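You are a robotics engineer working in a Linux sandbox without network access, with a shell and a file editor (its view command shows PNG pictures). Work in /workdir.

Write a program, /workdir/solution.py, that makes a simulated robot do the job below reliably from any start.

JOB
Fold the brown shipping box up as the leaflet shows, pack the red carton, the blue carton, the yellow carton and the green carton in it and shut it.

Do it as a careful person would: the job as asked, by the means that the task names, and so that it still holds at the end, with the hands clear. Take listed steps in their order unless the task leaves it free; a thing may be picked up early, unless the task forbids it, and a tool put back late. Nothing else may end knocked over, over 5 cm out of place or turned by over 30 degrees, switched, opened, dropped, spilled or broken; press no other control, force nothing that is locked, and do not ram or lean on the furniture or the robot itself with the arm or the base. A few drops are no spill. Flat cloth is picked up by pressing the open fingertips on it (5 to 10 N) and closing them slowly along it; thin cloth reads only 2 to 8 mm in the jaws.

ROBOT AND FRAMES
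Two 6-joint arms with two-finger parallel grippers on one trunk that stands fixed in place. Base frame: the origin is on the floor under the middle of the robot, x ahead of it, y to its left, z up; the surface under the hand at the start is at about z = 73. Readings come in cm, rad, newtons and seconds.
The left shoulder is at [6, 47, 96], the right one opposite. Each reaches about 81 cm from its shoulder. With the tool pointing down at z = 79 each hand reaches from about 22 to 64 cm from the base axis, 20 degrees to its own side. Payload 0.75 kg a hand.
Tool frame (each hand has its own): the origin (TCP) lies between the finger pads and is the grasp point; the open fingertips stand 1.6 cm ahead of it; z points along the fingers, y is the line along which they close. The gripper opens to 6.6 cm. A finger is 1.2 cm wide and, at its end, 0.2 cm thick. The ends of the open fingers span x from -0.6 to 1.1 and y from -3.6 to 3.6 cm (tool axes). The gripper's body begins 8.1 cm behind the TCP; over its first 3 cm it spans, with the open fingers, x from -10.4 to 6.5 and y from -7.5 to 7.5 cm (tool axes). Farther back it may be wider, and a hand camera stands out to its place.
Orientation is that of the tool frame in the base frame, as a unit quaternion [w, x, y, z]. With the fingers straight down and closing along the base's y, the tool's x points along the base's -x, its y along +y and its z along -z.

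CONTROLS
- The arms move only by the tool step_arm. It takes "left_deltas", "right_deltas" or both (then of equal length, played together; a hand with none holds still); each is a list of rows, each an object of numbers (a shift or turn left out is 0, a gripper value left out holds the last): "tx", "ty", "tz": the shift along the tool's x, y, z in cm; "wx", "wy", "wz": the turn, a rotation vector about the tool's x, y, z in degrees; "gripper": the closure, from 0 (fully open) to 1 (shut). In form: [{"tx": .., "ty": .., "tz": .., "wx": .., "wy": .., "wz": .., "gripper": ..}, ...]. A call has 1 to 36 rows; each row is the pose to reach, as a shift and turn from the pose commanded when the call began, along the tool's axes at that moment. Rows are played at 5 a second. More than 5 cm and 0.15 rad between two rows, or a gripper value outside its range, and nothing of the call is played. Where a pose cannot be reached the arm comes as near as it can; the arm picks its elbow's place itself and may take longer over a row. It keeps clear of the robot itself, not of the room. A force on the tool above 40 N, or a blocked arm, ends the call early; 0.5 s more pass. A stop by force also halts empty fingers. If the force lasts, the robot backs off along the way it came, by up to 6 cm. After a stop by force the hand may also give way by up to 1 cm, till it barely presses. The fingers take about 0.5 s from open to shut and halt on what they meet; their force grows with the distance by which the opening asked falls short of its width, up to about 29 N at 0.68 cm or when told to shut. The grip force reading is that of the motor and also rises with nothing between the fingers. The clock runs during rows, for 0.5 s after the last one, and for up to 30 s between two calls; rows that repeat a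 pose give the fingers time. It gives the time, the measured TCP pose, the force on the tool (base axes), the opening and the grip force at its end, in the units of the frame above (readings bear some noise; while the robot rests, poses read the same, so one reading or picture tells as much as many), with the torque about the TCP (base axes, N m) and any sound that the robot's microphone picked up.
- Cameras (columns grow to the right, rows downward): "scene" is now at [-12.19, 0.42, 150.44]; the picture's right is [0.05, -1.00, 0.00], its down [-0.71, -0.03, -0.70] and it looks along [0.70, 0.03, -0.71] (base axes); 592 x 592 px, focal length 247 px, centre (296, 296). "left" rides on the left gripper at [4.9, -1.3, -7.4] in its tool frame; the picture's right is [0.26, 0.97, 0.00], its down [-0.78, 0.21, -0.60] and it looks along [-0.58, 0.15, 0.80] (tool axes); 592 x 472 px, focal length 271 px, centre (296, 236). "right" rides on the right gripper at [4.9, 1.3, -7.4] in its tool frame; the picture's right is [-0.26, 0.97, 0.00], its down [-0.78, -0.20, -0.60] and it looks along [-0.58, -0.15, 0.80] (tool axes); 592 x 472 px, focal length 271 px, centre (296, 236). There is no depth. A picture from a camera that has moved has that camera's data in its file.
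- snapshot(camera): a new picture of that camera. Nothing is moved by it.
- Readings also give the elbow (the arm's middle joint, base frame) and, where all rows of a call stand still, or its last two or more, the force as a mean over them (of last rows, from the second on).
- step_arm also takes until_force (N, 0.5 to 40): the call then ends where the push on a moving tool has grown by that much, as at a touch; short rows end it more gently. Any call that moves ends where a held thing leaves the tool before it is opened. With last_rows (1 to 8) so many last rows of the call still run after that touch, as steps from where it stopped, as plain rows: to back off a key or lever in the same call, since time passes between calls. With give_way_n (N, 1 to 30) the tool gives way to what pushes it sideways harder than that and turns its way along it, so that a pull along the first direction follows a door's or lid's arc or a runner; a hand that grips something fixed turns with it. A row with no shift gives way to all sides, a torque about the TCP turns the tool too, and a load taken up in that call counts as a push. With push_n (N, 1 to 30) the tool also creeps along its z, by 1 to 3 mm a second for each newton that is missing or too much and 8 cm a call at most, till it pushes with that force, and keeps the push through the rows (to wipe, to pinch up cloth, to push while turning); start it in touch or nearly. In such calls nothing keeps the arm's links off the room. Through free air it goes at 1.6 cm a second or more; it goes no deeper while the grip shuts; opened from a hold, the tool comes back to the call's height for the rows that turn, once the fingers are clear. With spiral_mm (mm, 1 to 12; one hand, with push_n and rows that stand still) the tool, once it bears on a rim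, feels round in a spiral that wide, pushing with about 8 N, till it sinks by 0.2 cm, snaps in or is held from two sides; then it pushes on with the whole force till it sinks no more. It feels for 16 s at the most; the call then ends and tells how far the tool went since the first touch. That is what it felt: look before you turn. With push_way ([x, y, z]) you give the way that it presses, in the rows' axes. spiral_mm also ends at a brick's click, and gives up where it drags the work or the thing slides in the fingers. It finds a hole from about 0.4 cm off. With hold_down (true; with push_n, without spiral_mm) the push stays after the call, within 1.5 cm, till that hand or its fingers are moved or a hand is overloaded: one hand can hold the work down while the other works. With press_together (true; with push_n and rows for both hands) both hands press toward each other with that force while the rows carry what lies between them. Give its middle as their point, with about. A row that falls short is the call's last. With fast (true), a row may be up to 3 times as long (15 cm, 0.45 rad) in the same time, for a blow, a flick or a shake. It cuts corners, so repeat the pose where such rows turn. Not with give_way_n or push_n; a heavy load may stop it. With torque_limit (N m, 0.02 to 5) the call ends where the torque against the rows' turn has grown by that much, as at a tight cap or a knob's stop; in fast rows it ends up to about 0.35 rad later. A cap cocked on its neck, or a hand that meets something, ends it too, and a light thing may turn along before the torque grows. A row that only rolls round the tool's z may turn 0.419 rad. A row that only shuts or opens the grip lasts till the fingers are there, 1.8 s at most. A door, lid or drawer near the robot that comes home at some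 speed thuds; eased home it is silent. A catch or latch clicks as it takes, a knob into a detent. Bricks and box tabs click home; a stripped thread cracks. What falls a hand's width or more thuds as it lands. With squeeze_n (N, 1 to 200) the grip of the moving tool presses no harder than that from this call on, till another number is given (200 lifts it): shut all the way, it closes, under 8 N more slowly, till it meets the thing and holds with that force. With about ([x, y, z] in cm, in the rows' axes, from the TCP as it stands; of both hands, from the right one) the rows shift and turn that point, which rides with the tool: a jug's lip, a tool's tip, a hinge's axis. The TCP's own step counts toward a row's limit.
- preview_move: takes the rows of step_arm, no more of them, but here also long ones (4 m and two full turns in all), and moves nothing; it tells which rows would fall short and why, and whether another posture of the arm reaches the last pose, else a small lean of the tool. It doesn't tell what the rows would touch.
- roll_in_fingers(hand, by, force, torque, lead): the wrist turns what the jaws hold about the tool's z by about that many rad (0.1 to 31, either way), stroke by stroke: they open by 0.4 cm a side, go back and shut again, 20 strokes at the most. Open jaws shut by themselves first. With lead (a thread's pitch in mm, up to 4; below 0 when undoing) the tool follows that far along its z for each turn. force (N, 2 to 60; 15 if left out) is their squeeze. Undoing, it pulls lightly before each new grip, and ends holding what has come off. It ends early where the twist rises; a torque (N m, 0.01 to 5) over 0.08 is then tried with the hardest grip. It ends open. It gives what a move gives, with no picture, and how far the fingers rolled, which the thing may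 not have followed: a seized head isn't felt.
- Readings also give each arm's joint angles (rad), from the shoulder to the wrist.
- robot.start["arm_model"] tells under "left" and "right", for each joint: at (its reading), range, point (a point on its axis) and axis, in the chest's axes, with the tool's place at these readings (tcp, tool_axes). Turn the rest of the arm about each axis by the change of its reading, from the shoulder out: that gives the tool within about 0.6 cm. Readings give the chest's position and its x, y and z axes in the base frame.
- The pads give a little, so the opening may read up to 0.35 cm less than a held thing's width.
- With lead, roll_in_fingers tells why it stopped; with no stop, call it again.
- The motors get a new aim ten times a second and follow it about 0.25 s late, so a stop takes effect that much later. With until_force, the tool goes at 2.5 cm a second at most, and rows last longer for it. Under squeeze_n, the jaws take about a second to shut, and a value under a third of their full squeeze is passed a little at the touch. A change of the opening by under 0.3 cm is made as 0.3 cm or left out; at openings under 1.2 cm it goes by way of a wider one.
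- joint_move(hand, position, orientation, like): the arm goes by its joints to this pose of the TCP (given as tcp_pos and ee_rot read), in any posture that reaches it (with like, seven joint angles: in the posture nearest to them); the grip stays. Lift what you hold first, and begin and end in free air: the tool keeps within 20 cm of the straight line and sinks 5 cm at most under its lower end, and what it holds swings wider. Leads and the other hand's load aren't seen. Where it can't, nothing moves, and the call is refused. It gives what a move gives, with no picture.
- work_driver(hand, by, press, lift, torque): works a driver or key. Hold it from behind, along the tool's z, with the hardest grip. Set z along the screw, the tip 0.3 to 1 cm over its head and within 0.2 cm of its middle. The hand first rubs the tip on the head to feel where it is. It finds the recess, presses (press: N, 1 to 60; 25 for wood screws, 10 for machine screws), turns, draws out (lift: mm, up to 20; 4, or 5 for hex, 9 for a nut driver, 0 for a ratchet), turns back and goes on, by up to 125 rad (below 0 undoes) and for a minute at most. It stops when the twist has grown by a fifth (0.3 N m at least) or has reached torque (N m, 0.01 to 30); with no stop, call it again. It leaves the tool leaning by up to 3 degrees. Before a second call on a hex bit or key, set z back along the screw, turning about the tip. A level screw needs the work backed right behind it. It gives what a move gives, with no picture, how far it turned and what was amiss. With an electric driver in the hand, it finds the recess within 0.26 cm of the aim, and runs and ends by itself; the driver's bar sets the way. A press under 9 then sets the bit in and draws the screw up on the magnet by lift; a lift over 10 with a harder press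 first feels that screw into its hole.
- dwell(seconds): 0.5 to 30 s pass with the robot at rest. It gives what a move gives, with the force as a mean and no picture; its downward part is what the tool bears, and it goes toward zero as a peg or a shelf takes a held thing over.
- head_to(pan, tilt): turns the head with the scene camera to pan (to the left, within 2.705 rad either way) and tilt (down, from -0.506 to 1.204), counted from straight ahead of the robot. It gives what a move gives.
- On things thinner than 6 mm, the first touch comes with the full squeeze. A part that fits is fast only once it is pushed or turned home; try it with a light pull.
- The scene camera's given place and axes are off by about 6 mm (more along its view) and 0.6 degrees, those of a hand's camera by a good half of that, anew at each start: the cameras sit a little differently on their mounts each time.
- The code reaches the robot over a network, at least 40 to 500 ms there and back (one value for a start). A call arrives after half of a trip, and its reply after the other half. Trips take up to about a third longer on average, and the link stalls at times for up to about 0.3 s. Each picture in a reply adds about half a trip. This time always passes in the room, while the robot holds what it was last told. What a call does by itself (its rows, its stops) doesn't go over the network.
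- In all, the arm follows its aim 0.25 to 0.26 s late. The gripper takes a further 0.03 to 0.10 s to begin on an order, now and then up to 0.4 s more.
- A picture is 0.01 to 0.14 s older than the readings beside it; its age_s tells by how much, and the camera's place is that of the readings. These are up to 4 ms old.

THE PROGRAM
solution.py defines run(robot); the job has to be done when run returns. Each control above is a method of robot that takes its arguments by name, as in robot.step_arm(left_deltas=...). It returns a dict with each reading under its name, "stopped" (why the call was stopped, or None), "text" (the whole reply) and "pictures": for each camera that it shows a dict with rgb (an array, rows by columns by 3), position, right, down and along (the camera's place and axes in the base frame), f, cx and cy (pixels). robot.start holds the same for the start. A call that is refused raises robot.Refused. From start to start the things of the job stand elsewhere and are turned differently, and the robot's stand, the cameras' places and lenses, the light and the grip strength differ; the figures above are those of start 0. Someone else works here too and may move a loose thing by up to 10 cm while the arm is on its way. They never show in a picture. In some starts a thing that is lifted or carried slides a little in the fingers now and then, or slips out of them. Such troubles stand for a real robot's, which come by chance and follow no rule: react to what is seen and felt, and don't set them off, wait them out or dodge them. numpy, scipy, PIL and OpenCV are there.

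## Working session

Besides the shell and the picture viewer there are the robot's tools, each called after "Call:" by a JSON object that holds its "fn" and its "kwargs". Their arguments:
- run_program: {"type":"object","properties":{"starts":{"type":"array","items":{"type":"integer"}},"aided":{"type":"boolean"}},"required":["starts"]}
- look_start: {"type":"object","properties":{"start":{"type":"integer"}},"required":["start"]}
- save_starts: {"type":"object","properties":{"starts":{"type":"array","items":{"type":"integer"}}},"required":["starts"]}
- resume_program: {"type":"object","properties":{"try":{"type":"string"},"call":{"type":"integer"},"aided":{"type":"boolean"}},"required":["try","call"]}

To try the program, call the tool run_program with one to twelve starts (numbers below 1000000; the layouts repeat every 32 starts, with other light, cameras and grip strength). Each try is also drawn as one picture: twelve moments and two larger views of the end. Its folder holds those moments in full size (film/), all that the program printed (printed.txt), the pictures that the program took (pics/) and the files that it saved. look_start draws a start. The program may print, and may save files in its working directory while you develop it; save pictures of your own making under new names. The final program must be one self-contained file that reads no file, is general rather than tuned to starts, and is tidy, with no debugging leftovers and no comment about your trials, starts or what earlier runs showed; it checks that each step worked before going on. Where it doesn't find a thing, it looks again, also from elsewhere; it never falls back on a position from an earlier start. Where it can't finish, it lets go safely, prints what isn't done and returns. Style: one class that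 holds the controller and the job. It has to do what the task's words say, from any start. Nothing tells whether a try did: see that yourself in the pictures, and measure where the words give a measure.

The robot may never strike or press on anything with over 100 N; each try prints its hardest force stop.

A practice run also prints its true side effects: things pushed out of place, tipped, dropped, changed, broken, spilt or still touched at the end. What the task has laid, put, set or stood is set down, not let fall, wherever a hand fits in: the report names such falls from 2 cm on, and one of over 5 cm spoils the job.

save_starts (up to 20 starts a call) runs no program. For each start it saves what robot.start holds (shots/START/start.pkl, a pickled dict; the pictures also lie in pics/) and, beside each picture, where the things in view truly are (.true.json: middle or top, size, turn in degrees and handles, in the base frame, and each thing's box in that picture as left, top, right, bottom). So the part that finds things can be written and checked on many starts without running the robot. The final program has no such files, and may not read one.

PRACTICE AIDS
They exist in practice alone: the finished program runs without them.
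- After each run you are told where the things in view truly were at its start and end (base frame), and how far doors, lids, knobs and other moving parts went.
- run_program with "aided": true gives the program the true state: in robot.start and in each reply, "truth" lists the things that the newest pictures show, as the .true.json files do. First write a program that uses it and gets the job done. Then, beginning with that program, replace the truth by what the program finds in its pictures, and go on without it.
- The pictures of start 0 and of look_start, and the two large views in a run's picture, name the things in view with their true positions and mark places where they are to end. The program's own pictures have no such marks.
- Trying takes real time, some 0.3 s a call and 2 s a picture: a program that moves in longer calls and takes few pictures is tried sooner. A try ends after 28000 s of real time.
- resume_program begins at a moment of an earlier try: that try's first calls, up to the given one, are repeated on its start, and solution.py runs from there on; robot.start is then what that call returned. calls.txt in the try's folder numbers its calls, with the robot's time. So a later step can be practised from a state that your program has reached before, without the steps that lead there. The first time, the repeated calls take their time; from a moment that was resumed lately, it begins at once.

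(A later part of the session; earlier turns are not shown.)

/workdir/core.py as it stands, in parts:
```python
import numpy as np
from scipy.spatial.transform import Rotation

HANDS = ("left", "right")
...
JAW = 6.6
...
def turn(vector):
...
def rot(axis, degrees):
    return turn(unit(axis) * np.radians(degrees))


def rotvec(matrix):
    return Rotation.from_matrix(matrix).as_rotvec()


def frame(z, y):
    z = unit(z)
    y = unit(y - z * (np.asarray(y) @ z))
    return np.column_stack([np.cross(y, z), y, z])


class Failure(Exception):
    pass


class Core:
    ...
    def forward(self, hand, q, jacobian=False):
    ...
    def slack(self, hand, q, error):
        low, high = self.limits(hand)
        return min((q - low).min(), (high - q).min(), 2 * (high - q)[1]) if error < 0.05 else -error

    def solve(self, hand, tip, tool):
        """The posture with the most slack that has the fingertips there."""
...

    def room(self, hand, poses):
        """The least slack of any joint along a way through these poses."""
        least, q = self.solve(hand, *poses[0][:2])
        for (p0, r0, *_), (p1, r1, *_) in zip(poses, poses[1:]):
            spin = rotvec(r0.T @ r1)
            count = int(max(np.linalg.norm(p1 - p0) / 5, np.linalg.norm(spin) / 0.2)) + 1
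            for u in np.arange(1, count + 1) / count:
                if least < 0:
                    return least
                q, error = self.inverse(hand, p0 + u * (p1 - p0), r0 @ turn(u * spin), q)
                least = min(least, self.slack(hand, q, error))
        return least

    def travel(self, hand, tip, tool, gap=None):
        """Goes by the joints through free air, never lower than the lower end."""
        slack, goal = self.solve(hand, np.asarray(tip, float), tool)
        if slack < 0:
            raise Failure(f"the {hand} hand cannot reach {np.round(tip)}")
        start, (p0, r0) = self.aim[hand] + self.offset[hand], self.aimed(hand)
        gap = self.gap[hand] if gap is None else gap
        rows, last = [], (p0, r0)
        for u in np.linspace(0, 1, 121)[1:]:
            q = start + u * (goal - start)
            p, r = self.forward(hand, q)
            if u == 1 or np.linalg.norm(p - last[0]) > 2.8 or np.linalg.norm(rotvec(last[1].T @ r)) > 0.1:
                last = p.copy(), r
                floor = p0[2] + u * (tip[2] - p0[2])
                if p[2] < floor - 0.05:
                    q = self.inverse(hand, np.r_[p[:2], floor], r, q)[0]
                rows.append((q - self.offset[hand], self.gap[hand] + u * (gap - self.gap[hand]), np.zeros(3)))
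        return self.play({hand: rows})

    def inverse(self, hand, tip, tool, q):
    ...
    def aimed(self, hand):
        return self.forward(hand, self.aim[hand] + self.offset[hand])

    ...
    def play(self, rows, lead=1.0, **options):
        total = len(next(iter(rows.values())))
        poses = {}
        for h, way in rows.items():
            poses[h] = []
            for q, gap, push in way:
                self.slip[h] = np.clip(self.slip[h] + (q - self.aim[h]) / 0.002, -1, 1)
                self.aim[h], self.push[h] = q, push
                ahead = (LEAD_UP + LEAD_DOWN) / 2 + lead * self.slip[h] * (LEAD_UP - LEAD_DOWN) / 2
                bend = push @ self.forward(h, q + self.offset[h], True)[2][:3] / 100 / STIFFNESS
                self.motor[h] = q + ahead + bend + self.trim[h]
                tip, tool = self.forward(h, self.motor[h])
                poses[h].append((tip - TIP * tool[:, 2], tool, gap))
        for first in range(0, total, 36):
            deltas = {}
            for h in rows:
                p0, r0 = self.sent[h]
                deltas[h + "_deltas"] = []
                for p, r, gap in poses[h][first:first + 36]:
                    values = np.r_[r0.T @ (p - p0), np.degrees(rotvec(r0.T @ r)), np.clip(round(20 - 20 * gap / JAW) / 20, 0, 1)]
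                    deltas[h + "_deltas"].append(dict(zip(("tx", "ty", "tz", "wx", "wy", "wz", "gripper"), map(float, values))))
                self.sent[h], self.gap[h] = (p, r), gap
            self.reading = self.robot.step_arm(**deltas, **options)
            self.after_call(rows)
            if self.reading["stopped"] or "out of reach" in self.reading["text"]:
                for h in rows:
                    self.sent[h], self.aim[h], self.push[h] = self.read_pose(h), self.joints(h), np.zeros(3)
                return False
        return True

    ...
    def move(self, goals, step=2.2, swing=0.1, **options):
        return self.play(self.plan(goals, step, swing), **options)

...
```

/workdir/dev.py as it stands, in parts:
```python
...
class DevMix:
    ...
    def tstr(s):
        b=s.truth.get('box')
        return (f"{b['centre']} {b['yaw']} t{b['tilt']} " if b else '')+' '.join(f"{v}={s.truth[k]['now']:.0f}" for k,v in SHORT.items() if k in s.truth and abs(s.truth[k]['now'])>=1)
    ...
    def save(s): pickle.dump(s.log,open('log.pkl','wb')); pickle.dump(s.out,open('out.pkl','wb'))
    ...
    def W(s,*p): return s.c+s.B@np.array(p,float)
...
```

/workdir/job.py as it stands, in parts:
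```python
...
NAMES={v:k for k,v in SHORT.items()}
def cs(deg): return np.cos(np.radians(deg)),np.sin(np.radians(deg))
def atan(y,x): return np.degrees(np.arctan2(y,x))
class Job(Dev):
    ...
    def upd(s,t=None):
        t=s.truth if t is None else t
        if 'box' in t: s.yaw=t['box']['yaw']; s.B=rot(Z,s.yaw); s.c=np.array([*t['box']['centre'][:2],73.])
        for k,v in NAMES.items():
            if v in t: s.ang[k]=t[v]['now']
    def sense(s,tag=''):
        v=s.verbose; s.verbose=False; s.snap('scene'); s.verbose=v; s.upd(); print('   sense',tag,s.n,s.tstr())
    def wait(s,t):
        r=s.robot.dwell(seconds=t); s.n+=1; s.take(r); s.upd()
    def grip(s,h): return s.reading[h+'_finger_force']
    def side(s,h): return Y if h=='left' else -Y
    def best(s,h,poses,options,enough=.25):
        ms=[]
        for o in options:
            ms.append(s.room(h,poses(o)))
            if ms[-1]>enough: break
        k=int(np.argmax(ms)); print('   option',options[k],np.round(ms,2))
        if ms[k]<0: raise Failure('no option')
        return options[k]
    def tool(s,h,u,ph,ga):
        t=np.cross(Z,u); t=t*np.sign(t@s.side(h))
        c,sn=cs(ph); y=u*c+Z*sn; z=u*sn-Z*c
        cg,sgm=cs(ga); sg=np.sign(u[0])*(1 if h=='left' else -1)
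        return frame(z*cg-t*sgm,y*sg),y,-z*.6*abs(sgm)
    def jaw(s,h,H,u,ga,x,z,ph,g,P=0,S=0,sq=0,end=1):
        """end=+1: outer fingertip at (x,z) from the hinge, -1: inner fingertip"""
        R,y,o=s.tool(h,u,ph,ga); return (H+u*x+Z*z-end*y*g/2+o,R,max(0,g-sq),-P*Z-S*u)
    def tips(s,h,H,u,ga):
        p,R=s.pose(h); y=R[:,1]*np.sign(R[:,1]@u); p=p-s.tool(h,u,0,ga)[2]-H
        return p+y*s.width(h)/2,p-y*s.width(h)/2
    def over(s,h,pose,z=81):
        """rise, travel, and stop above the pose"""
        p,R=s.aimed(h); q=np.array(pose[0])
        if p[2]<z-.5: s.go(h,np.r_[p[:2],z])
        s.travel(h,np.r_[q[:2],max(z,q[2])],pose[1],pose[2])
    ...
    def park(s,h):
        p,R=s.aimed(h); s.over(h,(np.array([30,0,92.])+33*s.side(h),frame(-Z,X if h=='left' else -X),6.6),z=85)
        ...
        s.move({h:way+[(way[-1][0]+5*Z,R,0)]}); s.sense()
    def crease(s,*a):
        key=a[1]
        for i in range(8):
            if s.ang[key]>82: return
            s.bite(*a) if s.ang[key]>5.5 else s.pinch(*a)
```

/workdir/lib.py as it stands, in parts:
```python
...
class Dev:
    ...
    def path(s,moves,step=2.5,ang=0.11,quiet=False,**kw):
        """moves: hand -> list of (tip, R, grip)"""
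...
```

```bash
cd /workdir && python - <<'E'
s=open('job.py').read()
s=s.replace('''    def crease(s,*a):''','''    def drag(s,c,yaw,P=15):
        for i in range(8):
            s.upd(); dy=(yaw-s.yaw+180)%360-180; dc=np.r_[c,73]-s.c
            if abs(dy)<4 and np.linalg.norm(dc)<1.2: return
            pts={h:np.array([0,-9 if (s.B@Y)@s.side(h)<0 else 20,.3]) for h in HANDS}
            far=max(np.linalg.norm(dc+(rot(Z,dy)-np.eye(3))@s.B@p) for p in pts.values()); k=min(1.8,11/far)
            def at(h,u,up=0,P=0):
                B=rot(Z,s.yaw+u*k*dy); p=s.c+u*k*dc+B@pts[h]+up*Z
                return p,frame(-Z-.2*s.side(h),X*s.side(h)[1]),1.5,-P*Z
            for h in HANDS: s.over(h,at(h,0),z=77)
            s.move({h:[at(h,0,.5),at(h,0),at(h,0,0,P)] for h in HANDS},step=1)
            s.move({h:[at(h,1,0,P),at(h,1),at(h,1,4)] for h in HANDS},step=.8)
            s.sense(f'drag {dc*k} {dy*k:.0f}')
    def face(s,h,H,u,ga,th,r,g,under=0):
        """jaws about a panel at angle th; under=1: the outer finger stays at the panel's back"""
        c,sn=cs(th); n=np.array([sn,-c])*under*(.15-g/2)
        return s.jaw(h,H,u,ga,r*c+n[0],.15+r*sn+n[1],th-90,g,end=0)
    def scoop(s,A,B,key,sx,L=4.78,P=18,S=5):
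        s.upd(); u=s.B@X*sx; ya=5.5*np.sign((s.B@Y)@s.side(A)); H=s.W(9.65*sx,ya,0); K=s.W(9.65*sx,-ya*.85,0); g0=6.6; h=A
        ga=s.best(h,lambda ga:[s.jaw(h,H,u,ga,L+.7,8,2,g0),s.jaw(h,H,u,ga,L+.7,0,-6,g0),s.jaw(h,H,u,ga,L-1,1,10,g0)],(30,35,25,40),.12)
        gb=s.best(B,lambda ga:[s.jaw(B,K,u,ga,L+1.2,8,-35,3.5),s.jaw(B,K,u,ga,L+1.2,0,-35,3.5),s.face(B,K,u,ga,55,2.5,0),s.face(B,K,u,ga,90,2.5,0)],(25,30,35,20),.12)
        low=lambda *a,**k:s.jaw(B,K,u,gb,*a,**k)
        s.over(B,low(L+1.2,0,-35,3.5)); s.move({B:[low(L+1.2,1,-35,3.5)]})
        outer=lambda *a,**k:s.jaw(h,H,u,ga,*a,**k); tips=lambda:s.tips(h,H,u,ga)
        s.over(h,outer(L+.7,3,2,g0)); s.move({h:[outer(L+.7,3,2,g0)]})
        s.move({h:[outer(L+.7,.55,2,g0),outer(L+.7,.55,2,g0,15)]},step=.6); zi=tips()[1][2]
        s.move({h:[outer(L+.7,.55,2,g0),outer(L+.7,0,-6,g0),outer(L+.7,0,-6,g0,6)]},step=.6); zo=tips()[0][2]
        ph=np.degrees(np.arcsin((zo-zi)/g0))-.3
        s.move({h:[outer(L+.7,zo,-6,g0,5),outer(L-.3,zo,-6,g0,5,2)]},step=.3)
        x=tips()[0]@u; a=g0-L
        inner=lambda a,*r,up=0:s.jaw(h,H,u,ga,x-L-a,zi+up,*r,end=-1)
        s.move({h:[inner(a,ph,g0,6),inner(a,ph,g0,P)]})
        s.move({h:[inner(a-.35,ph,g0-.35,P,S,.3)]})
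        def edge(th,a):
            c,sn=cs(th); D=np.array([L*c+.15*sn+a,L*sn-.15*c+.15+zo-zi])
            return atan(D[1],D[0]),np.linalg.norm(D)
        s.move({h:[inner(a-.45-.015*th,*edge(th,a-.45-.015*th),P,S,.35) for th in (4,8,12)]},swing=.012); a-=.63; ph,g=edge(12,a)
        s.upd(); print('pinched',s.tstr(),s.grip(h),zi,zo,x)
        s.verbose=True
        s.move({B:[low(L+1.2,0,-35,3.5),low(L+1.2,0,-35,3.5,4),low(L-1,0,-35,3.5,4),low(L-1,.3,-35,3.5)]},step=.4)
        s.move({h:[inner(a,ph,g0,P)]})
        way=[]
        for th in np.linspace(20,55,5):
            c,sn=cs(th); D=np.array([L*c+.15*sn,.15+L*sn-.15*c])-(1.2+(th-20)/35)*np.array(cs(55))
            way.append(low(*D,-35,3.5-2*(th-20)/35))
        s.move({B:way},step=.4)
        s.move({B:[s.face(B,K,u,gb,55,2.5,0)]},step=.4)
        s.move({B:[s.face(B,K,u,gb,th,2.5,0) for th in (70,85)]},swing=.06)
        s.move({h:[inner(a,ph,g0),inner(a+.5,0,g0,up=1),inner(a+.5,0,g0,up=7)]})
        s.verbose=False; s.sense(); return gb
    def carried(s,h,c,yaw):
        s.upd(); p,R=s.aimed(h); T=rot(Z,(yaw-s.yaw+180)%360-180)
        s.go(h,np.array([*c,73])+T@(p-s.c),T@R,step=1,swing=.04); s.sense('carried')
    def heave(s,A,B,sx,gb,top=52):
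        """A holds the other side wall flat, B lifts the base by the wall that it grips"""
        s.upd(); u=-s.B@X*sx; ya=3.5*np.sign((s.B@Y)@s.side(A)); H=s.W(-9.65*sx,ya,0)
        at=lambda ga,up=0,P=0:s.jaw(A,H,u,ga,2.2,.3+up,0,0,P,end=0)
        ga=s.best(A,lambda ga:[at(ga,8),at(ga)],(25,35,15),.15)
        s.over(A,at(ga)); s.move({A:[at(ga,.5),at(ga),at(ga,0,18)]},step=1)
        p,R=s.aimed(B); ax=np.cross(Z,u); O=H+.1*Z; K=p-2.5*Z
        def lifted(al):
            T=rot(ax,al); T2=rot(ax,al*.4); return O+T@(K-O)+T2@(p-K),T2@R
        print('room',s.room(B,[lifted(a) for a in (0,25,top)]))
        s.verbose=True
        for al in (15,30,top): s.move({B:[lifted(a) for a in (al-10,al-5,al)]},step=.8)
        s.wait(3); s.sense('top')
        s.move({B:[lifted(a) for a in np.linspace(top,25,4)]},step=1)
        s.move({A:[at(ga),at(ga,3),at(ga,8)],B:[lifted(20),lifted(10),lifted(0)]},step=1)
        s.verbose=False; s.sense()
    def crease(s,*a):''')
open('job.py','w').write(s)
E
cat > solution.py <<'E'
import sys; sys.path.insert(0,'/workdir')
from job import *
def run(robot):
    d=Job(robot)
    try:
        d.drag((42.5,3),180)
        gb=d.scoop('left','right','sR',1)
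        d.carried('right',(38.5,5),180)
        d.heave('left','right',1,gb)
    finally: d.save()
E
```

```text
(no output)
```

Call:
{"fn": "run_program", "kwargs": {"starts": [0], "aided": true}}

```text
start 0: the program ran to its end; ended at 88 s after 41 calls; force stops 0; side effects: none; picture: runs/034_start0/film.png
truly, at the start (base frame, cm): brown shipping box middle [43.1, 3.1, 73.1], turned 161.0 degrees; red carton middle [51.0, 33.5, 74.2], turned -124.0 degrees; brown shipping box inside top [43.1, 3.0, 73.3], turned 161.0 degrees; blue carton middle [40.9, 43.4, 74.2], turned 110.0 degrees; yellow carton middle [37.6, -35.3, 73.9], turned 110.0 degrees; green carton middle [61.9, -40.6, 74.1], turned -74.0 degrees; brown shipping box lid middle [36.3, -16.4, 73.1], turned to 0.0 degrees (shut 90.0, open 0.0); brown shipping box back wall middle [39.6, -6.9, 73.1], turned to -0.0 degrees (shut 90.0, open 0.0); brown shipping box left lid wing middle [46.6, -20.3, 73.1], turned to 0.0 degrees (shut 90.0, open 0.0); brown shipping box right front ear middle [35.3, 17.2, 73.1], turned to -0.0 degrees (shut 90.0, open 0.0); brown shipping box lid flap middle [33.1, -25.4, 73.1], turned to 0.0 degrees (shut 90.0, open 0.0); brown shipping box left back ear middle [51.0, -10.8, 73.1], turned to 0.0 degrees (shut 90.0, open 0.0); brown shipping box right lid wing middle [25.8, -13.0, 73.1], turned to 0.0 degrees (shut 90.0, open 0.0); brown shipping box wall top middle [47.5, 15.7, 73.1], turned to -0.0 degrees (shut 90.0, open 0.0); brown shipping box front wall middle [46.6, 13.1, 73.1], turned to -0.0 degrees (shut 90.0, open 0.0); brown shipping box inner wall middle [48.4, 18.2, 73.1], turned to -0.0 degrees (shut 90.0, open 0.0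)
truly, at the end (base frame, cm): brown shipping box middle [43.1, 3.0, 73.2], turned -179.0 degrees; red carton middle [51.0, 33.5, 74.2], turned -124.0 degrees; brown shipping box inside top [43.1, 2.8, 73.3], turned -179.0 degrees; blue carton middle [40.9, 43.4, 74.2], turned 110.0 degrees; yellow carton middle [37.6, -35.3, 73.9], turned 110.0 degrees; green carton middle [61.9, -40.6, 74.1], turned -74.0 degrees; brown shipping box right side middle [31.1, 2.8, 73.2], turned to 0.0 degrees (shut 90.0, open 0.0); brown shipping box right back ear middle [31.2, -7.7, 73.2], turned to 0.0 degrees (shut 90.0, open 0.0); brown shipping box left side middle [55.2, 3.1, 73.2], turned to -0.0 degrees (shut 90.0, open 0.0); brown shipping box left front ear middle [55.0, 13.9, 73.2], turned to 0.1 degrees (shut 90.0, open 0.0); brown shipping box right front ear middle [30.9, 13.5, 73.2], turned to 0.1 degrees (shut 90.0, open 0.0); brown shipping box front wall middle [43.0, 13.5, 73.2], turned to 0.0 degrees (shut 90.0, open 0.0); brown shipping box left back ear middle [55.3, -7.4, 73.2], turned to 0.1 degrees (shut 90.0, open 0.0); brown shipping box back wall middle [43.3, -7.6, 73.2], turned to -0.0 degrees (shut 90.0, open 0.0); brown shipping box wall top middle [42.9, 16.3, 73.2], turned to 0.2 degrees (shut 90.0, open 0.0); brown shipping box right lid wing middle [32.4, -18.1, 73.2], turned to 0.6 degrees (shut 90.0, open 0.0)
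truly, parts that move: brown shipping box lid turns from 90 (shut) to 0 (open) degrees: 0 at the start, 0 to 0.1 on the way, 0 at the end; brown shipping box back wall turns from 90 (shut) to 0 (open) degrees: -0 at the start, -0.1 to -0 on the way, -0 at the end; brown shipping box left lid wing turns from 90 (shut) to 0 (open) degrees: 0 at the start, 0 to 0.4 on the way, 0.3 at the end; brown shipping box right front ear turns from 90 (shut) to 0 (open) degrees: -0 at the start, -0 to 0.1 on the way, 0.1 at the end; brown shipping box lid flap turns from 90 (shut) to 0 (open) degrees: 0 at the start, 0 to 0.5 on the way, 0.5 at the end; brown shipping box left back ear turns from 90 (shut) to 0 (open) degrees: 0 at the start, 0 to 0.1 on the way, 0.1 at the end; brown shipping box right lid wing turns from 90 (shut) to 0 (open) degrees: 0 at the start, 0 to 0.7 on the way, 0.6 at the end; brown shipping box wall top turns from 90 (shut) to 0 (open) degrees: -0 at the start, -0 to 0.2 on the way, 0.2 at the end
   sense drag [-1.08 -0.18  0.  ] 34 5 [43.6, 3.6, 73.2] -175.0 t0 
   sense drag [-1.98 -1.08  0.  ] -9 10 [42.8, 3.0, 73.2] -179.0 t0 
   option 30 [0.19]
   option 20 [ 0.12  0.03 -0.75  0.23]
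  !! 12  ["right hand out of reach, approached as far as the arm can: row 9 (row 9: the arm would meet the robot's body; short by 0.7 cm and 0.017 rad)"]
  !! 13  ["right hand out of reach, approached as far as the arm can: row 1 (row 1: the arm would meet the robot's body; short by 2.8 cm and 0.017 rad)"]
pinched [43.5, 2.6, 73.1] -180.0 t0 sR=11 11.1 0.39817794626655256 0.25769043995728624 4.500580667232066
  !! 23  ["right hand out of reach, approached as far as the arm can: row 1 (row 1: the arm would meet the robot's body; short by 0.9 cm and 0.0 rad)"]
#23 R[13.99  5.72  7.7 ] e[1.26 1.23 6.23] F[1. 1. 1.] w3.6/0 | [43.5, 2.6, 73.1] -180.0 t0 sR=11
#24 L[11.99 -6.06  1.1 ] e[-0.21 -0.35 -0.07] F[-6.  4.  5.] w6.6/0 | [43.4, 2.8, 73.1] -180.0 t0 
  !! 25  ["right hand out of reach, approached as far as the arm can: row 1 (row 1: the arm would meet the robot's body; short by 0.7 cm and 0.0 rad)"]
#25 R[14.02  5.68  7.7 ] e[2.64 1.22 4.92] F[0. 1. 2.] w3.6/0 | [43.3, 2.8, 73.1] -180.0 t0 
  !! 26  ["right hand out of reach, approached as far as the arm can: row 1 (row 1: the arm would meet the robot's body; short by 0.8 cm and 0.0 rad)"]
#26 R[13.97  5.78  7.61] e[2.15 1.31 5.24] F[-0.  2.  0.] w1.3/0 | [43.3, 2.9, 73.1] -180.0 t0 
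#27 R[10.72  4.49  2.52] e[ 0.22  0.05 -0.33] F[4. 5. 2.] w0.0/22 | [43.3, 2.9, 73.1] -180.0 t0 
#28 L[11.98 -5.68  7.84] e[0.2  0.03 0.14] F[ 0.  0. -3.] w6.6/0 | [43.1, 2.9, 73.1] -179.0 t0 
   sense  29 [43.1, 2.9, 73.1] -179.0 t0 
   sense carried 31 [43.1, 2.9, 73.1] -179.0 t0 
   option 35 [ 0.06  0.11 -0.13]
room 0.38236063084745653
#34 R[13.86  2.39  8.62] e[ 0.2   0.18 -0.53] F[ 0.  1. -4.] w0.0/22 | [43.2, 2.9, 73.2] -179.0 t0 
#35 R[11.11  2.31 14.6 ] e[ 0.21  0.1  -0.4 ] F[ 4.  5. -0.] w0.0/22 | [43.2, 2.9, 73.2] -179.0 t0 
#36 R[ 4.42  2.34 21.31] e[ 0.08  0.13 -0.57] F[ 9.  8. -2.] w0.0/23 | [43.2, 2.9, 73.2] -179.0 t0 
   sense top 38 [43.2, 2.9, 73.2] -179.0 t0 
#39 R[12.3   2.44 12.59] e[ 0.21  0.23 -0.54] F[-5. -6. -1.] w0.0/22 | [43.2, 2.9, 73.2] -179.0 t0 
#40 L[-11.94  -3.66   8.21] e[-0.19 -0.16 -0.44] F[-1.  2. -2.] w0.0/23 R[15.19  2.42  2.61] e[ 0.26  0.21 -0.23] F[-1. -2.  0.] w0.0/22 | [43.1, 3.0, 73.2] -179.0 t0 
   sense  41 [43.1, 3.0, 73.2] -179.0 t0
```

```bash
cd /workdir && cut -c1-220 runs/034_start0/printed.txt | head -24
```

```text
   sense drag [-1.08 -0.18  0.  ] 34 5 [43.6, 3.6, 73.2] -175.0 t0 
   sense drag [-1.98 -1.08  0.  ] -9 10 [42.8, 3.0, 73.2] -179.0 t0 
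   option 30 [0.19]
   option 20 [ 0.12  0.03 -0.75  0.23]
  !! 12  ["right hand out of reach, approached as far as the arm can: row 9 (row 9: the arm would meet the robot's body; short by 0.7 cm and 0.017 rad)"]
  !! 13  ["right hand out of reach, approached as far as the arm can: row 1 (row 1: the arm would meet the robot's body; short by 2.8 cm and 0.017 rad)"]
pinched [43.5, 2.6, 73.1] -180.0 t0 sR=11 11.1 0.39817794626655256 0.25769043995728624 4.500580667232066
  !! 23  ["right hand out of reach, approached as far as the arm can: row 1 (row 1: the arm would meet the robot's body; short by 0.9 cm and 0.0 rad)"]
#23 R[13.99  5.72  7.7 ] e[1.26 1.23 6.23] F[1. 1. 1.] w3.6/0 | [43.5, 2.6, 73.1] -180.0 t0 sR=11
#24 L[11.99 -6.06  1.1 ] e[-0.21 -0.35 -0.07] F[-6.  4.  5.] w6.6/0 | [43.4, 2.8, 73.1] -180.0 t0 
  !! 25  ["right hand out of reach, approached as far as the arm can: row 1 (row 1: the arm would meet the robot's body; short by 0.7 cm and 0.0 rad)"]
#25 R[14.02  5.68  7.7 ] e[2.64 1.22 4.92] F[0. 1. 2.] w3.6/0 | [43.3, 2.8, 73.1] -180.0 t0 
  !! 26  ["right hand out of reach, approached as far as the arm can: row 1 (row 1: the arm would meet the robot's body; short by 0.8 cm and 0.0 rad)"]
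#26 R[13.97  5.78  7.61] e[2.15 1.31 5.24] F[-0.  2.  0.] w1.3/0 | [43.3, 2.9, 73.1] -180.0 t0 
#27 R[10.72  4.49  2.52] e[ 0.22  0.05 -0.33] F[4. 5. 2.] w0.0/22 | [43.3, 2.9, 73.1] -180.0 t0 
#28 L[11.98 -5.68  7.84] e[0.2  0.03 0.14] F[ 0.  0. -3.] w6.6/0 | [43.1, 2.9, 73.1] -179.0 t0 
   sense  29 [43.1, 2.9, 73.1] -179.0 t0 
   sense carried 31 [43.1, 2.9, 73.1] -179.0 t0 
   option 35 [ 0.06  0.11 -0.13]
room 0.38236063084745653
#34 R[13.86  2.39  8.62] e[ 0.2   0.18 -0.53] F[ 0.  1. -4.] w0.0/22 | [43.2, 2.9, 73.2] -179.0 t0 
#35 R[11.11  2.31 14.6 ] e[ 0.21  0.1  -0.4 ] F[ 4.  5. -0.] w0.0/22 | [43.2, 2.9, 73.2] -179.0 t0 
#36 R[ 4.42  2.34 21.31] e[ 0.08  0.13 -0.57] F[ 9.  8. -2.] w0.0/23 | [43.2, 2.9, 73.2] -179.0 t0 
   sense top 38 [43.2, 2.9, 73.2] -179.0 t0 
```

```bash
cd /workdir && cat > solution.py <<'E'
import sys,re,pickle; sys.path.insert(0,'/workdir')
from job import *
def run(robot):
    d=Job(robot); h='right'; d.park('left'); d.travel(h,np.array([40,-5,85.]),frame(-Z,-X),3.5); out=[]
    p0,r0=d.sent[h]; first=True
    for y in (-3,-25):
      for ga in (0,25):
        for ph in (0,-20,-35,-50,20):
          o=f'y{y} ga{ga} ph{ph}: '
          for z in (73.5,77,81,86):
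            R=d.tool(h,-X,ph,ga)[0]; rows=[]; xs=np.arange(40,15,-.7)
            for x in xs:
                v=np.r_[r0.T@(np.array([x,y,z])-TIP*R[:,2]-p0),np.degrees(rotvec(r0.T@R))]
                rows.append(dict(zip(("tx","ty","tz","wx","wy","wz"),map(float,v))))
            t=robot.preview_move(right_deltas=rows)['text']
            if first: print(t); first=False
            m=re.search(r"rows? (\d+)[^\n]*?(body|posture|reach)",t); out.append((y,ga,ph,z,t))
            o+=f' {xs[int(m.group(1))-1]:.1f}{m.group(2)[0]}' if m else ' free'
          print(o)
    pickle.dump(out,open('probe.pkl','wb'))
E
```

```text
(no output)
```

Call:
{"fn": "run_program", "kwargs": {"starts": [0], "aided": true}}

```text
start 0: the program ran to its end; ended at 34 s after 82 calls; force stops 0; side effects: none; picture: runs/035_start0/film.png
truly, at the start (base frame, cm): brown shipping box middle [43.1, 3.1, 73.1], turned 161.0 degrees; red carton middle [51.0, 33.5, 74.2], turned -124.0 degrees; brown shipping box inside top [43.1, 3.0, 73.3], turned 161.0 degrees; blue carton middle [40.9, 43.4, 74.2], turned 110.0 degrees; yellow carton middle [37.6, -35.3, 73.9], turned 110.0 degrees; green carton middle [61.9, -40.6, 74.1], turned -74.0 degrees; brown shipping box lid middle [36.3, -16.4, 73.1], turned to 0.0 degrees (shut 90.0, open 0.0); brown shipping box back wall middle [39.6, -6.9, 73.1], turned to -0.0 degrees (shut 90.0, open 0.0); brown shipping box left lid wing middle [46.6, -20.3, 73.1], turned to 0.0 degrees (shut 90.0, open 0.0); brown shipping box right front ear middle [35.3, 17.2, 73.1], turned to -0.0 degrees (shut 90.0, open 0.0); brown shipping box lid flap middle [33.1, -25.4, 73.1], turned to 0.0 degrees (shut 90.0, open 0.0); brown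 shipping box left back ear middle [51.0, -10.8, 73.1], turned to 0.0 degrees (shut 90.0, open 0.0); brown shipping box right lid wing middle [25.8, -13.0, 73.1], turned to 0.0 degrees (shut 90.0, open 0.0); brown shipping box wall top middle [47.5, 15.7, 73.1], turned to -0.0 degrees (shut 90.0, open 0.0); brown shipping box front wall middle [46.6, 13.1, 73.1], turned to -0.0 degrees (shut 90.0, open 0.0); brown shipping box inner wall middle [48.4, 18.2, 73.1], turned to -0.0 degrees (shut 90.0, open 0.0)
truly, at the end (base frame, cm): brown shipping box middle [43.1, 3.1, 73.1], turned 161.0 degrees; red carton middle [51.0, 33.5, 74.2], turned -124.0 degrees; brown shipping box inside top [43.1, 3.0, 73.3], turned 161.0 degrees; blue carton middle [40.9, 43.4, 74.2], turned 110.0 degrees; yellow carton middle [37.6, -35.3, 73.9], turned 110.0 degrees; brown shipping box back wall middle [39.6, -6.9, 73.1], turned to -0.0 degrees (shut 90.0, open 0.0); brown shipping box right back ear middle [28.3, -2.8, 73.1], turned to 0.0 degrees (shut 90.0, open 0.0); brown shipping box lid middle [36.3, -16.4, 73.1], turned to 0.0 degrees (shut 90.0, open 0.0); brown shipping box left back ear middle [51.0, -10.8, 73.1], turned to 0.0 degrees (shut 90.0, open 0.0); brown shipping box right side middle [31.7, 7.1, 73.1], turned to 0.0 degrees (shut 90.0, open 0.0); brown shipping box left side middle [54.5, -0.9, 73.1], turned to 0.0 degrees (shut 90.0, open 0.0); brown shipping box right lid wing middle [25.8, -13.0, 73.1], turned to 0.0 degrees (shut 90.0, open 0.0); brown shipping box left lid wing middle [46.6, -20.3, 73.1], turned to 0.0 degrees (shut 90.0, open 0.0); brown shipping box front wall middle [46.6, 13.1, 73.1], turned to -0.0 degrees (shut 90.0, open 0.0);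 brown shipping box lid flap middle [33.1, -25.4, 73.1], turned to 0.0 degrees (shut 90.0, open 0.0); brown shipping box wall top middle [47.5, 15.7, 73.1], turned to -0.0 degrees (shut 90.0, open 0.0)
truly, parts that move: brown shipping box lid turns from 90 (shut) to 0 (open) degrees: 0 at the start, 0 to 0 on the way, 0 at the end; brown shipping box back wall turns from 90 (shut) to 0 (open) degrees: -0 at the start, -0 to -0 on the way, -0 at the end; brown shipping box left lid wing turns from 90 (shut) to 0 (open) degrees: 0 at the start, 0 to 0 on the way, 0 at the end; brown shipping box right front ear turns from 90 (shut) to 0 (open) degrees: -0 at the start, -0 to -0 on the way, -0 at the end; brown shipping box lid flap turns from 90 (shut) to 0 (open) degrees: 0 at the start, 0 to 0 on the way, 0 at the end; brown shipping box left back ear turns from 90 (shut) to 0 (open) degrees: 0 at the start, 0 to 0 on the way, 0 at the end; brown shipping box right lid wing turns from 90 (shut) to 0 (open) degrees: 0 at the start, 0 to 0 on the way, 0 at the end; brown shipping box wall top turns from 90 (shut) to 0 (open) degrees: -0 at the start, -0 to -0 on the way, -0 at the end
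right hand would fall short: row 23, 24, 25, 26, 27, 28, 29, 30, 31, 32, 33, 34, 35, 36 (row 23: the arm would meet the robot's body; short by 0.4 cm and 0.0 rad; no clear posture reaches the last pose from here)
y-3 ga0 ph0:  24.6b 21.1b 19.7b free
y-3 ga0 ph-20:  28.1b 23.9b 21.1b free
y-3 ga0 ph-35:  29.5b 29.5b 23.2b free
y-3 ga0 ph-50:  33.7b 30.2b 30.2b free
y-3 ga0 ph20:  40.0p 40.0p 19.0b 40.0p
y-3 ga25 ph0:  24.6b 21.1b 19.7b free
y-3 ga25 ph-20:  27.4b 26.7b 21.8b free
y-3 ga25 ph-35:  29.5b 29.5b 24.6b free
y-3 ga25 ph-50:  32.3b 30.2b 30.2b free
y-3 ga25 ph20:  20.4b 19.7b 19.0b free
y-25 ga0 ph0:  24.6b 21.1b 19.7b free
y-25 ga0 ph-20:  28.1b 26.7b 21.1b free
y-25 ga0 ph-35:  29.5b 29.5b 23.2b free
y-25 ga0 ph-50:  33.0b 30.2b 30.2b free
y-25 ga0 ph20:  19.0b 19.0b 19.0b free
y-25 ga25 ph0:  24.6b 21.1b 20.4b free
y-25 ga25 ph-20:  40.0p 34.4p 24.6p free
y-25 ga25 ph-35:  40.0p 40.0p 27.4b 40.0p
y-25 ga25 ph-50:  33.0b 30.2b 30.2b free
y-25 ga25 ph20:  21.1b 19.7b 19.0b free
```

```bash
cd /workdir
python - <<'E'
s=open('core.py').read()
s=s.replace('''class Failure(Exception):''','''def block(x, y, depth):
    spans = [np.linspace(a, b, int(abs(b - a) / 1.6) + 2) for a, b in (x, y, (-depth[0], -depth[1]))]
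    grid = np.array(np.meshgrid(*spans)).reshape(3, -1).T
    return grid[((grid == grid.min(0)) | (grid == grid.max(0))).any(1)]


BODY = np.vstack([block((-3, 3), (-7.5, 7.5), (9, 11.5)), block((-10.4, 3), (-3.2, 3.2), (11, 16)),
                  block((3, 6.5), (-3, 3), (8.5, 11.5)), block((-3.3, 3.3), (-3.3, 3.3), (16, 24))])
FINGER = np.array([[i * (0.6 + 0.31 * min(d, 7)), j * (0.2 + 0.36 * min(d, 7)), -d]
                   for d in np.arange(0, 9, 0.8) for i in (-1, 0, 1) for j in (0, 1)])


def hull(tip, tool, gap=JAW, *_):
    """Points on the outside of a gripper: its fingers from the tips up, then its body."""
    finger = FINGER + gap / 2 * Y
    return tip + np.vstack([np.stack([finger, finger * [1, -1, 1]], 1).reshape(-1, 3), BODY]) @ tool.T


class Failure(Exception):''')
s=s.replace('''        least, q = self.solve(hand, *poses[0][:2])
''','''        least, q = self.solve(hand, *poses[0][:2])
        for pose in poses:
            points = hull(*pose)
            least = min(least, np.maximum(points[:, 0] - 17.8, points[:, 2] - 84).min() / 3)
            if other is not None:
                least = min(least, (cKDTree(other).query(points)[0].min() - 1.5) / 8)
''').replace("def room(self, hand, poses):","def room(self, hand, poses, other=None):").replace("from scipy.spatial.transform","from scipy.spatial import cKDTree\nfrom scipy.spatial.transform")
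s=s.replace('''                return False
        return True''','''                if not self.reading["stopped"] or "out of reach" in self.reading["stopped"]:
                    raise Failure("a pose was out of reach")
                return False
        return True''')
open('core.py','w').write(s)
s=open('job.py').read()
s=s.replace("def best(s,h,poses,options,enough=.25):\n        ms=[]","def best(s,h,poses,options,enough=.25,other=None):\n        ms=[]\n        if other is None: other=hull(*s.aimed(HANDS[h=='left']),s.gap[HANDS[h=='left']])").replace("ms.append(s.room(h,poses(o)))","ms.append(s.room(h,poses(o),other))")
s=s.replace("ya=5.5*np","ya=6.2*np").replace("-ya*.85","-ya*.87")
s=s.replace("(30,35,25,40),.12)\n","(30,35,25,40),.12,np.zeros((1,3)))\n        pb=-28\n")
s=s.replace("[s.jaw(B,K,u,ga,L+1.2,8,-35,3.5),s.jaw(B,K,u,ga,L+1.2,0,-35,3.5),s.face(B,K,u,ga,55,2.5,0),s.face(B,K,u,ga,90,2.5,0)],(25,30,35,20),.12)","[s.jaw(B,K,u,ga,L+1,8,pb,g0),s.jaw(B,K,u,ga,L+1,0,pb,g0),s.face(B,K,u,ga,90+pb,2.5,0),s.face(B,K,u,ga,85,2.5,0)],(20,15,25,10),.15,hull(*s.jaw(h,H,u,ga,L,0,0,g0)))")
s=s.replace("low(L+1.2,0,-35,3.5","low(L+1,0,pb,g0").replace("low(L+1.2,1,-35,3.5)","low(L+1,1,pb,g0)").replace("low(L-1,0,-35,3.5,4),low(L-1,.3,-35,3.5)","low(L-.9,0,pb,g0,4),low(L-.9,.3,pb,g0,0,2)")
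s=s.replace('''np.linspace(20,55,5):
            c,sn=cs(th); D=np.array([L*c+.15*sn,.15+L*sn-.15*c])-(1.2+(th-20)/35)*np.array(cs(55))
            way.append(low(*D,-35,3.5-2*(th-20)/35))''','''np.linspace(20,90+pb,5):
            k=(th-20)/(70+pb); c,sn=cs(th); D=np.array([L*c+.15*sn-.4*(1-k),.15+L*sn-.15*c])-(1+1.2*k)*np.array(cs(90+pb))
            way.append(low(*D,pb,g0-4*k,0,3))''').replace("s.face(B,K,u,gb,55,2.5,0)]},step=.4)","s.face(B,K,u,gb,90+pb,2.5,0)]},step=.4)").replace("for th in (70,85)","for th in (75,85)")
s=s.replace("s.over(B,low(L+1,0,pb,g0)); s.move","s.park(h); s.over(B,low(L+1,0,pb,g0),z=82); s.move")
s=s.replace("(25,35,15),.15)\n        s.over(A","(25,35,15,42),.15)\n        s.over(A")
open('job.py','w').write(s)
E
cat > solution.py <<'E'
import sys; sys.path.insert(0,'/workdir')
from job import *
def run(robot):
    d=Job(robot,'034_start0')
    try:
        gb=d.scoop('left','right','sR',1)
        d.carried('right',(38.5,5),180)
        d.heave('left','right',1,gb)
    finally: d.save()
E
```

```text
(no output)
```

Call:
{"fn": "resume_program", "kwargs": {"try": "034_start0", "call": 10, "aided": true}}

```text
start 0: the program crashed; ended at 35 s after 5 calls; force stops 0; side effects: none; picture: runs/036_start0/film.png
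truly, at the start (base frame, cm): brown shipping box middle [43.1, 3.1, 73.1], turned 161.0 degrees; red carton middle [51.0, 33.5, 74.2], turned -124.0 degrees; brown shipping box inside top [43.1, 3.0, 73.3], turned 161.0 degrees; blue carton middle [40.9, 43.4, 74.2], turned 110.0 degrees; yellow carton middle [37.6, -35.3, 73.9], turned 110.0 degrees; green carton middle [61.9, -40.6, 74.1], turned -74.0 degrees; brown shipping box lid middle [36.3, -16.4, 73.1], turned to 0.0 degrees (shut 90.0, open 0.0); brown shipping box back wall middle [39.6, -6.9, 73.1], turned to -0.0 degrees (shut 90.0, open 0.0); brown shipping box left lid wing middle [46.6, -20.3, 73.1], turned to 0.0 degrees (shut 90.0, open 0.0); brown shipping box right front ear middle [35.3, 17.2, 73.1], turned to -0.0 degrees (shut 90.0, open 0.0); brown shipping box lid flap middle [33.1, -25.4, 73.1], turned to 0.0 degrees (shut 90.0, open 0.0); brown shipping box left back ear middle [51.0, -10.8, 73.1], turned to 0.0 degrees (shut 90.0, open 0.0); brown shipping box right lid wing middle [25.8, -13.0, 73.1], turned to 0.0 degrees (shut 90.0, open 0.0); brown shipping box wall top middle [47.5, 15.7, 73.1], turned to -0.0 degrees (shut 90.0, open 0.0); brown shipping box front wall middle [46.6, 13.1, 73.1], turned to -0.0 degrees (shut 90.0, open 0.0); brown shipping box inner wall middle [48.4, 18.2, 73.1], turned to -0.0 degrees (shut 90.0, open 0.0)
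truly, at the end (base frame, cm): brown shipping box middle [42.8, 3.0, 73.2], turned -179.0 degrees; red carton middle [51.0, 33.5, 74.2], turned -124.0 degrees; brown shipping box inside top [42.8, 2.8, 73.3], turned -179.0 degrees; blue carton middle [40.9, 43.4, 74.2], turned 110.0 degrees; green carton middle [61.9, -40.6, 74.1], turned -74.0 degrees; brown shipping box right back ear middle [30.9, -7.8, 73.2], turned to 0.0 degrees (shut 90.0, open 0.0); brown shipping box right side middle [30.7, 2.7, 73.2], turned to 0.1 degrees (shut 90.0, open 0.0); brown shipping box back wall middle [43.0, -7.6, 73.2], turned to -0.1 degrees (shut 90.0, open 0.0); brown shipping box right lid wing middle [32.1, -18.2, 73.2], turned to 0.7 degrees (shut 90.0, open 0.0); brown shipping box right front ear middle [30.5, 13.5, 73.2], turned to 0.1 degrees (shut 90.0, open 0.0); brown shipping box lid middle [43.2, -17.7, 73.1], turned to 0.1 degrees (shut 90.0, open 0.0); brown shipping box front wall middle [42.5, 13.5, 73.1], turned to 0.0 degrees (shut 90.0, open 0.0); brown shipping box wall top middle [42.5, 16.3, 73.2], turned to 0.2 degrees (shut 90.0, open 0.0); brown shipping box inner wall middle [42.4, 19.0, 73.2], turned to 0.1 degrees (shut 90.0, open 0.0); brown shipping box left back ear middle [55.0, -7.3, 73.2], turned to 0.0 degrees (shut 90.0, open 0.0); brown shipping box left side middle [54.8, 3.2, 73.2], turned to 0.1 degrees (shut 90.0, open 0.0)
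truly, parts that move: brown shipping box lid turns from 90 (shut) to 0 (open) degrees: 0 at the start, 0 to 0.1 on the way, 0.1 at the end; brown shipping box back wall turns from 90 (shut) to 0 (open) degrees: -0 at the start, -0.1 to -0 on the way, -0.1 at the end; brown shipping box left lid wing turns from 90 (shut) to 0 (open) degrees: 0 at the start, 0 to 0.4 on the way, 0.3 at the end; brown shipping box right front ear turns from 90 (shut) to 0 (open) degrees: -0 at the start, -0 to 0.1 on the way, 0.1 at the end; brown shipping box lid flap turns from 90 (shut) to 0 (open) degrees: 0 at the start, 0 to 0.5 on the way, 0.5 at the end; brown shipping box left back ear turns from 90 (shut) to 0 (open) degrees: 0 at the start, 0 to 0 on the way, 0 at the end; brown shipping box right lid wing turns from 90 (shut) to 0 (open) degrees: 0 at the start, 0 to 0.7 on the way, 0.7 at the end; brown shipping box wall top turns from 90 (shut) to 0 (open) degrees: -0 at the start, -0 to 0.2 on the way, 0.2 at the end
   option 30 [0.2]
   option 20 [ 0.11 -0.04  0.08 -0.15]
  !! 15  ["right hand out of reach, approached as far as the arm can: row 2 (row 2: the arm would meet the robot's body; short by 0.5 cm and 0.0 rad)"]
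Traceback (most recent call last):
  File "solution.py", line 6, in run
    gb=d.scoop('left','right','sR',1)
  File "/workdir/job.py", line 155, in scoop
    s.park(h); s.over(B,low(L+1,0,pb,g0),z=82); s.move({B:[low(L+1,1,pb,g0)]})
                                                ~~~~~~^^^^^^^^^^^^^^^^^^^^^^^^
  File "/workdir/core.py", line 259, in move
    return self.play(self.plan(goals, step, swing), **options)
           ~~~~~~~~~^^^^^^^^^^^^^^^^^^^^^^^^^^^^^^^^^^^^^^^^^^
  File "/workdir/core.py", line 251, in play
    raise Failure("a pose was out of reach")
core.Failure: a pose was out of reach
```

```bash
cd /workdir && python - <<'E'
s=open('core.py').read()
a=s.index("    def room(self"); b=s.index("    def travel(self")
s=s[:a]+'''    def room(self, hand, poses, other=None):
        """The least slack along a way through these poses: in the joints, to the trunk and to the other hand."""
        least, q = self.solve(hand, *poses[0][:2])
        tree = None if other is None else cKDTree(other)
        for (p0, r0, *_), (p1, r1, gap, *_) in zip(poses[:1] + poses, poses):
            spin = rotvec(r0.T @ r1)
            count = int(max(np.linalg.norm(p1 - p0) / 4, np.linalg.norm(spin) / 0.2)) + 1
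            for u in np.arange(1, count + 1) / count:
                if least < 0:
                    return least
                q, error = self.inverse(hand, p0 + u * (p1 - p0), r0 @ turn(u * spin), q)
                points = hull(*self.forward(hand, q - self.offset[hand]), gap)
                least = min(least, self.slack(hand, q, error),
                            np.maximum(points[:, 0] - 18, points[:, 2] - 84).min() / 4)
                if tree is not None:
                    least = min(least, (tree.query(points, distance_upper_bound=6)[0].min() - 1.5) / 8)
        return least

'''+s[b:]
open('core.py','w').write(s)
s=open('job.py').read()
s=s.replace("cg,sgm=cs(ga); sg=np.sign(u[0])*(1 if h=='left' else -1)","ga,flip=ga if isinstance(ga,tuple) else (ga,1)\n        cg,sgm=cs(ga); sg=np.sign(u[0])*(1 if h=='left' else -1)*flip")
s=s.replace("pb=-28","pb=-24").replace("(20,15,25,10),.15,hull","((8,-1),(15,-1),(0,-1),20,15,25),.15,hull")
open('job.py','w').write(s)
E
cat > t9.py <<'E'
import sys,pickle; from job import *
from kin import Fake
class Rb(Fake):
    pass
d=Job(Rb()); d.B=rot(Z,180); d.ang={k:0 for k in NAMES}
L=4.78; g0=6.6
for cx in (42.8,44):
  for cy in (0,3):
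    d.c=np.array([cx,cy,73.]); u=d.B@X; H=d.W(9.65,-6.2,0); K=d.W(9.65,5.4,0)
    print(cx,cy,'A',[round(d.room('left',[d.jaw('left',H,u,ga,L+.7,8,2,g0),d.jaw('left',H,u,ga,L+.7,0,-6,g0),d.jaw('left',H,u,ga,L-1,1,10,g0)]),2) for ga in (10,15,20,25,30,35)])
    for gA in (15,30):
      o=hull(*d.jaw('left',H,u,gA,L,0,0,g0))
      for pb in (-18,-24):
        print('  ',gA,pb,[(ga,round(d.room('right',[d.jaw('right',K,u,ga,L+1,8,pb,g0),d.jaw('right',K,u,ga,L+1,0,pb,g0),d.face('right',K,u,ga,90+pb,2.5,0),d.face('right',K,u,ga,85,2.5,0)],o),2)) for ga in ((0,-1),(8,-1),(15,-1),15,20,25,35)])
E
python t9.py | sed 's/np.float64//g'
```

```text
42.8 0 A [(0.44), (0.39), (0.29), (0.21), (0.2), (0.25)]
   15 -18 [((0, -1), (-0.14)), ((8, -1), (-0.15)), ((15, -1), (-0.06)), (15, (-0.12)), (20, (-0.09)), (25, (-0.05)), (35, (-0.8))]
   15 -24 [((0, -1), (-1.2)), ((8, -1), (-1.07)), ((15, -1), (-0.9)), (15, (-0.13)), (20, (-0.03)), (25, (-0.05)), (35, (-1.24))]
   30 -18 [((0, -1), (-0.19)), ((8, -1), (-0.45)), ((15, -1), (-0.25)), (15, (-0.1)), (20, (0.06)), (25, (0.0)), (35, (-0.8))]
   30 -24 [((0, -1), (-1.2)), ((8, -1), (-1.07)), ((15, -1), (-0.9)), (15, (-0.13)), (20, (-0.03)), (25, (-0.05)), (35, (-1.24))]
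42.8 3 A [(0.44), (0.34), (0.24), (0.19), (0.21), (0.29)]
   15 -18 [((0, -1), (-0.15)), ((8, -1), (-0.15)), ((15, -1), (-0.06)), (15, (-0.12)), (20, (-0.09)), (25, (-0.05)), (35, (-2.1))]
   15 -24 [((0, -1), (-1.15)), ((8, -1), (-1.25)), ((15, -1), (-1.1)), (15, (-0.12)), (20, (-0.02)), (25, (-0.06)), (35, (-0.49))]
   30 -18 [((0, -1), (-0.1)), ((8, -1), (-0.33)), ((15, -1), (-0.15)), (15, (-0.1)), (20, (0.06)), (25, (0.07)), (35, (-2.1))]
   30 -24 [((0, -1), (-1.15)), ((8, -1), (-1.25)), ((15, -1), (-1.1)), (15, (-0.12)), (20, (-0.02)), (25, (-0.06)), (35, (-0.49))]
44 0 A [(0.42), (0.41), (0.31), (0.24), (0.22), (0.26)]
   15 -18 [((0, -1), (-0.14)), ((8, -1), (-0.15)), ((15, -1), (-0.06)), (15, (-0.12)), (20, (-0.09)), (25, (-0.06)), (35, (-1.79))]
   15 -24 [((0, -1), (-1.04)), ((8, -1), (-1.1)), ((15, -1), (-1.14)), (15, (-0.14)), (20, (-0.13)), (25, (-0.05)), (35, (-2.03))]
   30 -18 [((0, -1), (-0.04)), ((8, -1), (-0.05)), ((15, -1), (-0.43)), (15, (-0.1)), (20, (0.05)), (25, (0.01)), (35, (-1.79))]
   30 -24 [((0, -1), (-1.04)), ((8, -1), (-1.1)), ((15, -1), (-1.14)), (15, (-0.04)), (20, (0.09)), (25, (0.05)), (35, (-2.03))]
44 3 A [(0.46), (0.35), (0.27), (0.22), (0.23), (0.29)]
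   15 -18 [((0, -1), (-0.14)), ((8, -1), (-0.15)), ((15, -1), (-0.06)), (15, (-0.12)), (20, (-0.09)), (25, (-0.06)), (35, (-0.9))]
   15 -24 [((0, -1), (-0.86)), ((8, -1), (-0.95)), ((15, -1), (-1.0)), (15, (-0.13)), (20, (-0.13)), (25, (-0.06)), (35, (-1.0))]
   30 -18 [((0, -1), (-0.04)), ((8, -1), (-0.35)), ((15, -1), (-0.21)), (15, (-0.1)), (20, (0.05)), (25, (0.07)), (35, (-0.9))]
   30 -24 [((0, -1), (-0.86)), ((8, -1), (-0.95)), ((15, -1), (-1.0)), (15, (-0.04)), (20, (0.09)), (25, (0.09)), (35, (-1.0))]
```

```bash
cd /workdir && sed -i 's/for pb in (-18,-24)/for pb in (-8,-12,-16)/; s/for gA in (15,30)/for gA in (35,)/; s/((0,-1),(8,-1),(15,-1),15,20,25,35)/(18,22,26,30,35,40)/; s/for cx in (42.8,44)/for cx in (41,43)/; s/for cy in (0,3)/for cy in (0,3,6)/' t9.py && python t9.py | sed 's/np.float64//g'
```

```text
41 0 A [(0.47), (0.36), (0.26), (0.18), (0.17), (0.24)]
   35 -8 [(18, (0.16)), (22, (0.19)), (26, (0.13)), (30, (0.13)), (35, (0.19)), (40, (0.18))]
   35 -12 [(18, (0.01)), (22, (0.01)), (26, (0.04)), (30, (0.03)), (35, (-0.01)), (40, (-0.02))]
   35 -16 [(18, (-0.02)), (22, (-0.04)), (26, (-0.04)), (30, (-0.26)), (35, (-0.08)), (40, (-1.05))]
41 3 A [(0.42), (0.31), (0.21), (0.16), (0.19), (0.28)]
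   35 -8 [(18, (0.16)), (22, (0.21)), (26, (0.17)), (30, (0.13)), (35, (0.16)), (40, (0.18))]
   35 -12 [(18, (0.0)), (22, (0.0)), (26, (0.01)), (30, (0.04)), (35, (0.01)), (40, (-0.01))]
   35 -16 [(18, (-0.02)), (22, (-0.04)), (26, (-0.04)), (30, (-0.03)), (35, (-0.04)), (40, (-0.45))]
41 6 A [(0.36), (0.26), (0.18), (0.16), (0.22), (0.32)]
   35 -8 [(18, (0.16)), (22, (0.2)), (26, (0.21)), (30, (0.15)), (35, (0.14)), (40, (0.19))]
   35 -12 [(18, (0.0)), (22, (-0.0)), (26, (-0.0)), (30, (0.02)), (35, (0.02)), (40, (-0.0))]
   35 -16 [(18, (-0.02)), (22, (-0.04)), (26, (-0.05)), (30, (-0.04)), (35, (-0.01)), (40, (-0.06))]
43 0 A [(0.43), (0.39), (0.29), (0.22), (0.2), (0.25)]
   35 -8 [(18, (0.16)), (22, (0.22)), (26, (0.17)), (30, (0.16)), (35, (0.21)), (40, (0.28))]
   35 -12 [(18, (0.14)), (22, (0.15)), (26, (0.08)), (30, (0.08)), (35, (0.15)), (40, (0.12))]
   35 -16 [(18, (0.14)), (22, (0.1)), (26, (-0.06)), (30, (0.02)), (35, (-0.58)), (40, (-1.29))]
43 3 A [(0.45), (0.34), (0.25), (0.2), (0.21), (0.29)]
   35 -8 [(18, (0.16)), (22, (0.27)), (26, (0.2)), (30, (0.16)), (35, (0.18)), (40, (0.25))]
   35 -12 [(18, (0.14)), (22, (0.21)), (26, (0.12)), (30, (0.08)), (35, (0.12)), (40, (0.19))]
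   35 -16 [(18, (0.14)), (22, (0.16)), (26, (0.06)), (30, (-0.16)), (35, (0.06)), (40, (-0.65))]
43 6 A [(0.39), (0.29), (0.21), (0.19), (0.24), (0.33)]
   35 -8 [(18, (0.15)), (22, (0.27)), (26, (0.25)), (30, (0.18)), (35, (0.17)), (40, (0.22))]
   35 -12 [(18, (0.14)), (22, (0.26)), (26, (0.18)), (30, (0.1)), (35, (0.1)), (40, (0.16))]
   35 -16 [(18, (0.14)), (22, (0.24)), (26, (0.13)), (30, (0.03)), (35, (0.03)), (40, (0.03))]
```

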